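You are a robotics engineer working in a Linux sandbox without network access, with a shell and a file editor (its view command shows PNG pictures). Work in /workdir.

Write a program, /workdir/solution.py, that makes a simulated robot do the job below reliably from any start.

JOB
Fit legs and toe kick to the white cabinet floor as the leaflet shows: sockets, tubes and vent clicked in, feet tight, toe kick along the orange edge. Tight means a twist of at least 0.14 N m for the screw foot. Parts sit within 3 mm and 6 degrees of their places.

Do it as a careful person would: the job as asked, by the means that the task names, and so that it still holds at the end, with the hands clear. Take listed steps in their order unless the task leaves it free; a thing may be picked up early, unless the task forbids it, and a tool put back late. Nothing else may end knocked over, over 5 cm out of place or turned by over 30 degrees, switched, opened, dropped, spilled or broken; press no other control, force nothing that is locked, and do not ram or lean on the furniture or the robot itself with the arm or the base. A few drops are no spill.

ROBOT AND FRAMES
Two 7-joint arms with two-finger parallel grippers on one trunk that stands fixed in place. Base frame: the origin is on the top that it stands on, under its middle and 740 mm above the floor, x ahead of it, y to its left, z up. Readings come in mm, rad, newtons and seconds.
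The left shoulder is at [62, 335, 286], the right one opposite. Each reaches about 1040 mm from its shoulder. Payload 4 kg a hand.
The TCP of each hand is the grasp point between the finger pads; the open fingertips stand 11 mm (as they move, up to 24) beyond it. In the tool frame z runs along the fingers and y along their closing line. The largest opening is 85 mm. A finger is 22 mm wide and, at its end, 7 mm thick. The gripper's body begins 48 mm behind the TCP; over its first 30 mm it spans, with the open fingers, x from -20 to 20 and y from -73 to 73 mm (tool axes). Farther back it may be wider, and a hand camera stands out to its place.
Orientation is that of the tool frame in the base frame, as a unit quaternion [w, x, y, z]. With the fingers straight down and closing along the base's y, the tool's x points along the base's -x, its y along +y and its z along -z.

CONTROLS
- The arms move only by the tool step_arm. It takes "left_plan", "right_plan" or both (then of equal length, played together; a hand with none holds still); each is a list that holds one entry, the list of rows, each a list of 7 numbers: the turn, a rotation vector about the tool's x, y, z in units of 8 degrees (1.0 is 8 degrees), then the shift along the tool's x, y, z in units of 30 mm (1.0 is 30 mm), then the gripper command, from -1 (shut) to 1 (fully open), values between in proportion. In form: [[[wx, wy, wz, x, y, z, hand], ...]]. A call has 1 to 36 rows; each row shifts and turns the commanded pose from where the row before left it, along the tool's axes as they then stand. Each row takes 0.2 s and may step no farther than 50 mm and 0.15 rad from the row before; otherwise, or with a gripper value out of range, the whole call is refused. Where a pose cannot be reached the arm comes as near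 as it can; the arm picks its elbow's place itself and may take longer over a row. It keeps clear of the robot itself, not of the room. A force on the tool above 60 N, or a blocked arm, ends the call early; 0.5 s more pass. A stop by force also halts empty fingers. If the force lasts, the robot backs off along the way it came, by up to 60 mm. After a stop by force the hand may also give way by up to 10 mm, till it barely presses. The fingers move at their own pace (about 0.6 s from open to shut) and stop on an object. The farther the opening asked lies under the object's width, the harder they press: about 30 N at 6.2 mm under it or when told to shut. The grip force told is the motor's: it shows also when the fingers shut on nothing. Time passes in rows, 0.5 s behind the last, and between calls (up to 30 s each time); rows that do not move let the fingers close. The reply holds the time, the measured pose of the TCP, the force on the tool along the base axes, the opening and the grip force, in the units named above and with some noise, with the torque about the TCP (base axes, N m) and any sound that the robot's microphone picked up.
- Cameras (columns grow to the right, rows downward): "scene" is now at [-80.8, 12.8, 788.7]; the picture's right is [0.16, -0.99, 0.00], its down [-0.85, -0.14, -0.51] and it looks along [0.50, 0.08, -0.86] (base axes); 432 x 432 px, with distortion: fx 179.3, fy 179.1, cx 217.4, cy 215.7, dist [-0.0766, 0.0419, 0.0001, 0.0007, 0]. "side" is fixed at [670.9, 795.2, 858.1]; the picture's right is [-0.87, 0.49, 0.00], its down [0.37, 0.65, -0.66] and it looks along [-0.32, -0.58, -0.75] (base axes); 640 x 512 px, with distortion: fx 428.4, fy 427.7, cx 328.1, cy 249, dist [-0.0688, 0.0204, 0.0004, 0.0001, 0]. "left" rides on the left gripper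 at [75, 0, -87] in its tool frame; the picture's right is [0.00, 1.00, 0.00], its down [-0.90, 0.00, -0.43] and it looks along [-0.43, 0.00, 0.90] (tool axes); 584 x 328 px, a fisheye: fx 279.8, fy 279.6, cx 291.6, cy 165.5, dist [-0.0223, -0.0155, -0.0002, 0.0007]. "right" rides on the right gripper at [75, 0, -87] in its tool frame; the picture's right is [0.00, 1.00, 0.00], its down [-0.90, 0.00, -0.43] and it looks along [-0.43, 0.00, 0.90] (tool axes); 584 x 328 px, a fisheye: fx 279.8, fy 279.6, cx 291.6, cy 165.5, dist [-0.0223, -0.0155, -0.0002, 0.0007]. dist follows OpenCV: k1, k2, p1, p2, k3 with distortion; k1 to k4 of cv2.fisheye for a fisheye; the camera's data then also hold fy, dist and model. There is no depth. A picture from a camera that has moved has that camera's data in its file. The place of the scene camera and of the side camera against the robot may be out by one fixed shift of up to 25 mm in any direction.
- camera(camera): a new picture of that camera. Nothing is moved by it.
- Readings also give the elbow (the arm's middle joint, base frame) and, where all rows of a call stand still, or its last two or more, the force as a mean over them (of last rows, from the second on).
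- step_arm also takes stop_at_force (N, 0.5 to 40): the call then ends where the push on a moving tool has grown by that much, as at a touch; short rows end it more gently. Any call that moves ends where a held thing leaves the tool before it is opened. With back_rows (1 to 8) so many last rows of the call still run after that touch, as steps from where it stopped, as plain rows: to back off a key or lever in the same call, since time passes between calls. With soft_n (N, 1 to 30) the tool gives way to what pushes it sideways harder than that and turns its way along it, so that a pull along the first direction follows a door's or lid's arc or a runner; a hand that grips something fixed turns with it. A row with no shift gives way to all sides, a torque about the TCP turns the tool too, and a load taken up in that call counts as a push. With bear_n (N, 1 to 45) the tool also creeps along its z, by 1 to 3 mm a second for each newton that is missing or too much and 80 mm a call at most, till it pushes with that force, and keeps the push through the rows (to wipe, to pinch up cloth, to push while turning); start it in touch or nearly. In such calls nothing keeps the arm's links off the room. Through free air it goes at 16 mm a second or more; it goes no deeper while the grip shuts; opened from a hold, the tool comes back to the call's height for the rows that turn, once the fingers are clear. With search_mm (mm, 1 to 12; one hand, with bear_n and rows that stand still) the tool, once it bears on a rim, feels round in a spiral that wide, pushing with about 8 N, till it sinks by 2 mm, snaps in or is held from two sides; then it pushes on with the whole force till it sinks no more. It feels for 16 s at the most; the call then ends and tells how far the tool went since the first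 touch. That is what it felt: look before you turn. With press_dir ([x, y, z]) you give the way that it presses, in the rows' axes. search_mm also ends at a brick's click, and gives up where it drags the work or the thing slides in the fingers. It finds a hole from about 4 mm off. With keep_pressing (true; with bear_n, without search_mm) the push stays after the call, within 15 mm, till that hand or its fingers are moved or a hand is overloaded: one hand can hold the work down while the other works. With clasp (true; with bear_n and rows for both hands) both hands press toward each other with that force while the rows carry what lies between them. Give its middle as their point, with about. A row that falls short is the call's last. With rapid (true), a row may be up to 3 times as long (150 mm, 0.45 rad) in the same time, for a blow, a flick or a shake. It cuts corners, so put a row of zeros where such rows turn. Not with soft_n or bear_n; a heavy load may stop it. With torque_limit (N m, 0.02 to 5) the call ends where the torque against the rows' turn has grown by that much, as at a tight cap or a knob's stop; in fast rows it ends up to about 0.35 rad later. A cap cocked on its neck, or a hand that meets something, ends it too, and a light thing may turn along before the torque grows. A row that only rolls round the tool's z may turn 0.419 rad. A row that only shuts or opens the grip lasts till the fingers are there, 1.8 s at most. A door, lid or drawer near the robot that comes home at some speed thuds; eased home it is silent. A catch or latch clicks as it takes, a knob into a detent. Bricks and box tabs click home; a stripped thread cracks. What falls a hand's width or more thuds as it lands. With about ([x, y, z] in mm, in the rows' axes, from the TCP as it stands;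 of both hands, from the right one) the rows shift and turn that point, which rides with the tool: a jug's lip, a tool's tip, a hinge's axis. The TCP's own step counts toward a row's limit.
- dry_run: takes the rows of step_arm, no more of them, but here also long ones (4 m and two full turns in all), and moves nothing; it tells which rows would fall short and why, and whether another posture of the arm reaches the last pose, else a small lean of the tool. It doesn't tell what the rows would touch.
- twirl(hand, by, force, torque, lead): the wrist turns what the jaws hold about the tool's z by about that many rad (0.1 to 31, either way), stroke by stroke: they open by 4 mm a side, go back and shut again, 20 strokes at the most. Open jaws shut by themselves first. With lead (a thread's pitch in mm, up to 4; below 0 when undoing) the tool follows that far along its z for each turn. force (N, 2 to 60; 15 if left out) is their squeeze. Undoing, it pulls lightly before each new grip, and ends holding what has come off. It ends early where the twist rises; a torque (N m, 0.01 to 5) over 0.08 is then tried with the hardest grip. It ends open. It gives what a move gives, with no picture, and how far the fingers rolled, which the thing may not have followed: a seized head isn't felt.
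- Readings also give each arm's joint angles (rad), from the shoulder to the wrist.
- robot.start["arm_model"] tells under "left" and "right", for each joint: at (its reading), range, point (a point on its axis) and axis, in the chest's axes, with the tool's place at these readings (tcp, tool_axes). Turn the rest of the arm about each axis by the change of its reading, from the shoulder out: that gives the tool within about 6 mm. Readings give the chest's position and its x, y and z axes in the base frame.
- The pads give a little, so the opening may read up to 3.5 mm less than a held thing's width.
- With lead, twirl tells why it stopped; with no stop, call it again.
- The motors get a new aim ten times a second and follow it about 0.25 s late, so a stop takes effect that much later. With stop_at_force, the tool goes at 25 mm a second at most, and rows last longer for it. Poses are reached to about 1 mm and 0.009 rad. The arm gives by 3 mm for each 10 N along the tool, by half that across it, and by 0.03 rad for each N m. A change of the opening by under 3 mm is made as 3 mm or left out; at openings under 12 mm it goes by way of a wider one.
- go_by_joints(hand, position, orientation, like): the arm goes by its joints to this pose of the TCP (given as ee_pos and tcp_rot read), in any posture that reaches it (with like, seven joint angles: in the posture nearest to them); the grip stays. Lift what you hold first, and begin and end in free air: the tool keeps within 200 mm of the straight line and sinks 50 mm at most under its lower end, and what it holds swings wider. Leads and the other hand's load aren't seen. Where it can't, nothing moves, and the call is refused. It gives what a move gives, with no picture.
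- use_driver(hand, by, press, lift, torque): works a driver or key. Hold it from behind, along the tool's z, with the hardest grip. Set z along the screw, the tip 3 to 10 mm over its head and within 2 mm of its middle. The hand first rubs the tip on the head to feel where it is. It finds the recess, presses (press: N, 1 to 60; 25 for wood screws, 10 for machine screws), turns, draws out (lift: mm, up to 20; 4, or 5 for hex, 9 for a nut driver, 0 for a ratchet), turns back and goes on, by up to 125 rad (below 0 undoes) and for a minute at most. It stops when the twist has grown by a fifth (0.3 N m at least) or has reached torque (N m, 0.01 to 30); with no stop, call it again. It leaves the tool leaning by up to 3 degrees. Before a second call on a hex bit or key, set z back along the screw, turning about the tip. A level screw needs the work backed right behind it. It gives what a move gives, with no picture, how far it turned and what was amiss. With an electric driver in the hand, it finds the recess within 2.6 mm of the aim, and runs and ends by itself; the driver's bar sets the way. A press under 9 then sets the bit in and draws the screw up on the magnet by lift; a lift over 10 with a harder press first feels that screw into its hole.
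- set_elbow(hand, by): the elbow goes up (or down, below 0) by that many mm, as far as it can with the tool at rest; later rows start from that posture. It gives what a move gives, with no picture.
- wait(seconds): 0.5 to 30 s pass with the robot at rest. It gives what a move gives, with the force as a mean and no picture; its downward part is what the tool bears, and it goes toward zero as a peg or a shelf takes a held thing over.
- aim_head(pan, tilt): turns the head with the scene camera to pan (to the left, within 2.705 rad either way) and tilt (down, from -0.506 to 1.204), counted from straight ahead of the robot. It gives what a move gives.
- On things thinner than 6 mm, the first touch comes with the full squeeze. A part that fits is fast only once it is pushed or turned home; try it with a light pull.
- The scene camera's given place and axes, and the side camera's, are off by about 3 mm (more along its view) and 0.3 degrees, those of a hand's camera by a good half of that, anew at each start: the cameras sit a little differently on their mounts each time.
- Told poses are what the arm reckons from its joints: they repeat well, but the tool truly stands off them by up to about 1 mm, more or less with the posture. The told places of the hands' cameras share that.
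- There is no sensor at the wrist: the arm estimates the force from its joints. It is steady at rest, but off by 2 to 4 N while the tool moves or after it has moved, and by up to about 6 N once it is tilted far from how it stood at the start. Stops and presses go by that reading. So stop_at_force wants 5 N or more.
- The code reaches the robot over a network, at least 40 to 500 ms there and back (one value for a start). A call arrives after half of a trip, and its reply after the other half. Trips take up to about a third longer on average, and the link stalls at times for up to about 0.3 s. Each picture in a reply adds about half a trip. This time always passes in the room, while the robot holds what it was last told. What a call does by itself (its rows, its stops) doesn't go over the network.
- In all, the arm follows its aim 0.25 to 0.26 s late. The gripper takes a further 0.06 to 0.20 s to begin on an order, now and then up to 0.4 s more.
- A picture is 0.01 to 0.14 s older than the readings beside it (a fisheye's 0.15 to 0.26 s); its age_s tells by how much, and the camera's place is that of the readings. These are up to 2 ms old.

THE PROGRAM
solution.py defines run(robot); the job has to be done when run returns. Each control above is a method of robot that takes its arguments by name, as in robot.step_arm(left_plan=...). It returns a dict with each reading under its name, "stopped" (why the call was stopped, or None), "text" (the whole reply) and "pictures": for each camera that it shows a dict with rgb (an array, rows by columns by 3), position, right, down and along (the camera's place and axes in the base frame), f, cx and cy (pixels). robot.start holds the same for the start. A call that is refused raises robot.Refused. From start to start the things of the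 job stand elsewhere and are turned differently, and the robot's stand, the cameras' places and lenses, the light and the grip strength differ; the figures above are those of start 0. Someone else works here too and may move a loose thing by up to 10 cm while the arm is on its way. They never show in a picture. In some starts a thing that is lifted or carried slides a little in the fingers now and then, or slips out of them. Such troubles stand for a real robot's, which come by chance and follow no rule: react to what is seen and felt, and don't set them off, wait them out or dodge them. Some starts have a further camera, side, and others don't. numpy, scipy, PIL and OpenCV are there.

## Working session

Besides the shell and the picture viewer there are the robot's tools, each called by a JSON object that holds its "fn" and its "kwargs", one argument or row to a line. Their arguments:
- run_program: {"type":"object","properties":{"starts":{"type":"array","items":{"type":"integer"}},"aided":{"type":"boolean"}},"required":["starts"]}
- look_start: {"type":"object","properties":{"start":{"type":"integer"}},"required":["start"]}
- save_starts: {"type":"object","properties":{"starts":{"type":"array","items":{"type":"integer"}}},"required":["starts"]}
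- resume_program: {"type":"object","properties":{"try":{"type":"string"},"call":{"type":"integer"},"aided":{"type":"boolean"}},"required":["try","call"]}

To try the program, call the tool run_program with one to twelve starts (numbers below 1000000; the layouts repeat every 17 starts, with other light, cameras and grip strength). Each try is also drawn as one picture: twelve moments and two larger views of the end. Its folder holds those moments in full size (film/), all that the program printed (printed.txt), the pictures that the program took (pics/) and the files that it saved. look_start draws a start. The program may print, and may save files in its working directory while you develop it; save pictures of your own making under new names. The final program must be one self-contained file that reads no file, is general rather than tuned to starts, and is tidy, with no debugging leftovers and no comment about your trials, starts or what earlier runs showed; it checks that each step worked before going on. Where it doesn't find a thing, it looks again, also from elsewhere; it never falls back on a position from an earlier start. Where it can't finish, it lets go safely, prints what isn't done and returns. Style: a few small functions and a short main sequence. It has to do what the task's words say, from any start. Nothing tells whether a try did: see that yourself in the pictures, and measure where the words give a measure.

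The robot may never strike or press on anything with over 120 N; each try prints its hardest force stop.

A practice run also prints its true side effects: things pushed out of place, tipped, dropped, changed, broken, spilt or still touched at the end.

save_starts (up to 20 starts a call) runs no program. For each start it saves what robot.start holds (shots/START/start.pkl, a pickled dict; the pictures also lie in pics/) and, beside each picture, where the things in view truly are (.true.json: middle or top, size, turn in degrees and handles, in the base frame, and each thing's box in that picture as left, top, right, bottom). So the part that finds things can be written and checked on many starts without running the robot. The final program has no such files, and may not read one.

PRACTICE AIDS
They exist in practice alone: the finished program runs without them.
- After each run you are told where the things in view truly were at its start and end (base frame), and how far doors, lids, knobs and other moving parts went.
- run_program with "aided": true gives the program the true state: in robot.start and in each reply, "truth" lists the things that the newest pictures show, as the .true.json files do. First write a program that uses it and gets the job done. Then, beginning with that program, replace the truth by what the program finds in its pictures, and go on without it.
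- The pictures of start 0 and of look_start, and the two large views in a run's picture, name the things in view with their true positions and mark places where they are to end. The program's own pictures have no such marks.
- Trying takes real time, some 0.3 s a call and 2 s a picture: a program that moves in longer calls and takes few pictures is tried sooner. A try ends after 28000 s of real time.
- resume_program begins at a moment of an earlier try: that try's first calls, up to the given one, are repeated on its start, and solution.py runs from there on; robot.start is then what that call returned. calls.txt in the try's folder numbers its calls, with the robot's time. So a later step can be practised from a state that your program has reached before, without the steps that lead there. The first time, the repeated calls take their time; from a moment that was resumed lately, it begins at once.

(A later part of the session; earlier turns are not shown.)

View /workdir/v/a.png

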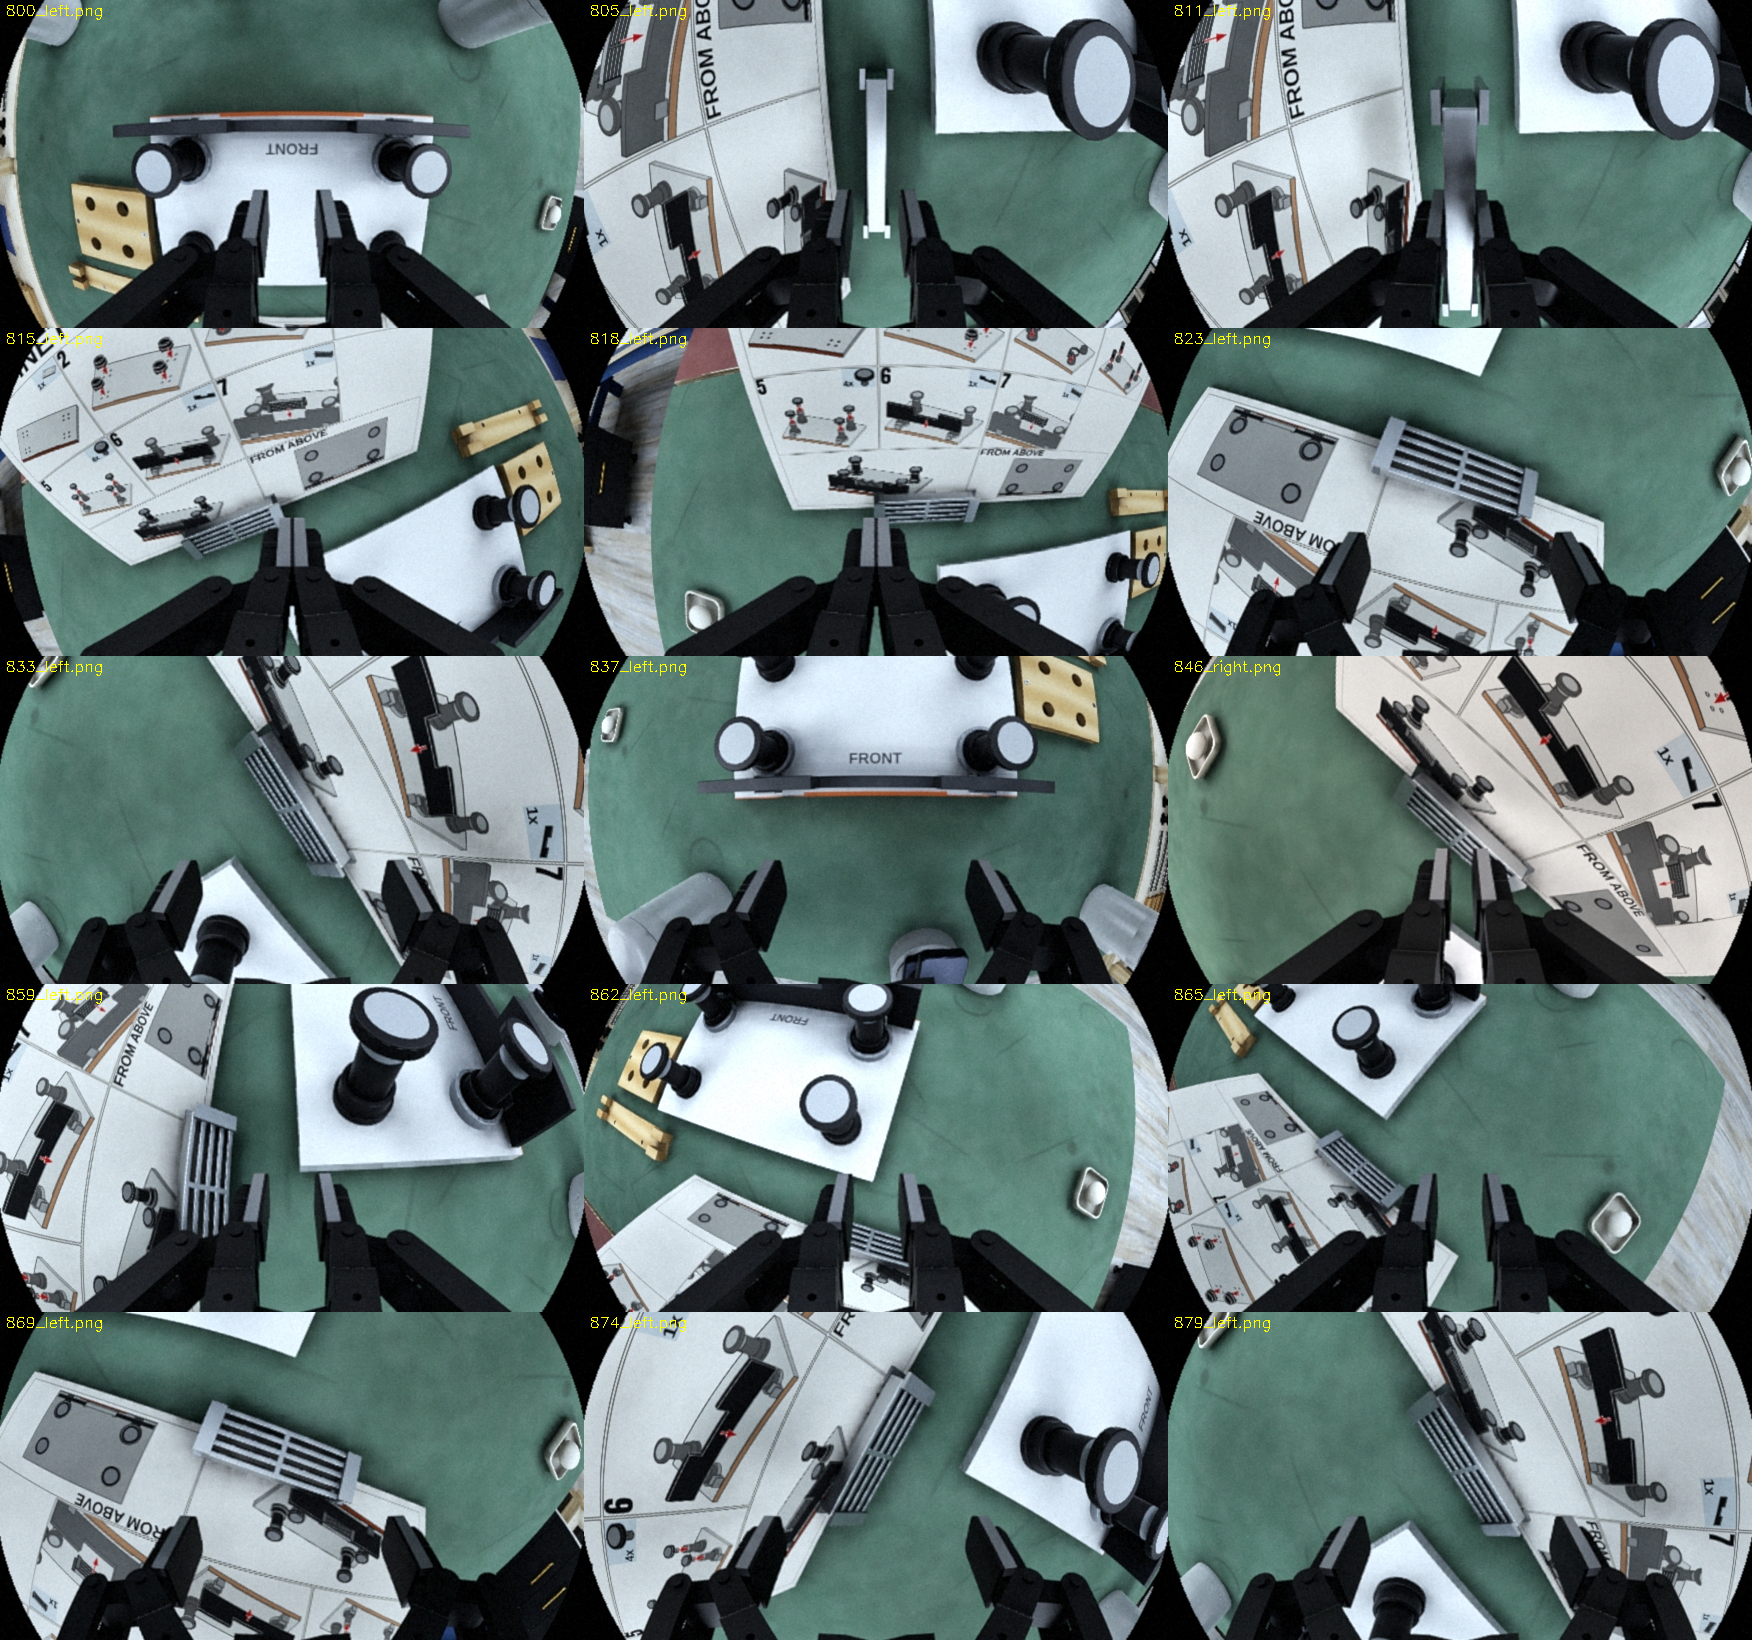

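```bash
cd /workdir; cmp solution.py runs/038_start229/solution.py && cmp solution.py runs/037_start210/solution.py && echo "solution.py is the tested file"; grep -l "left the tool\|slipped out" runs/03[78]_*/printed.txt; echo; grep -l "did not get hold\|did not click\|all the way down" runs/03[78]_*/printed.txt | wc -l
```

```text
solution.py is the tested file
runs/037_start210/printed.txt
runs/037_start211/printed.txt
runs/037_start217/printed.txt
runs/038_start224/printed.txt
runs/038_start228/printed.txt

9
```

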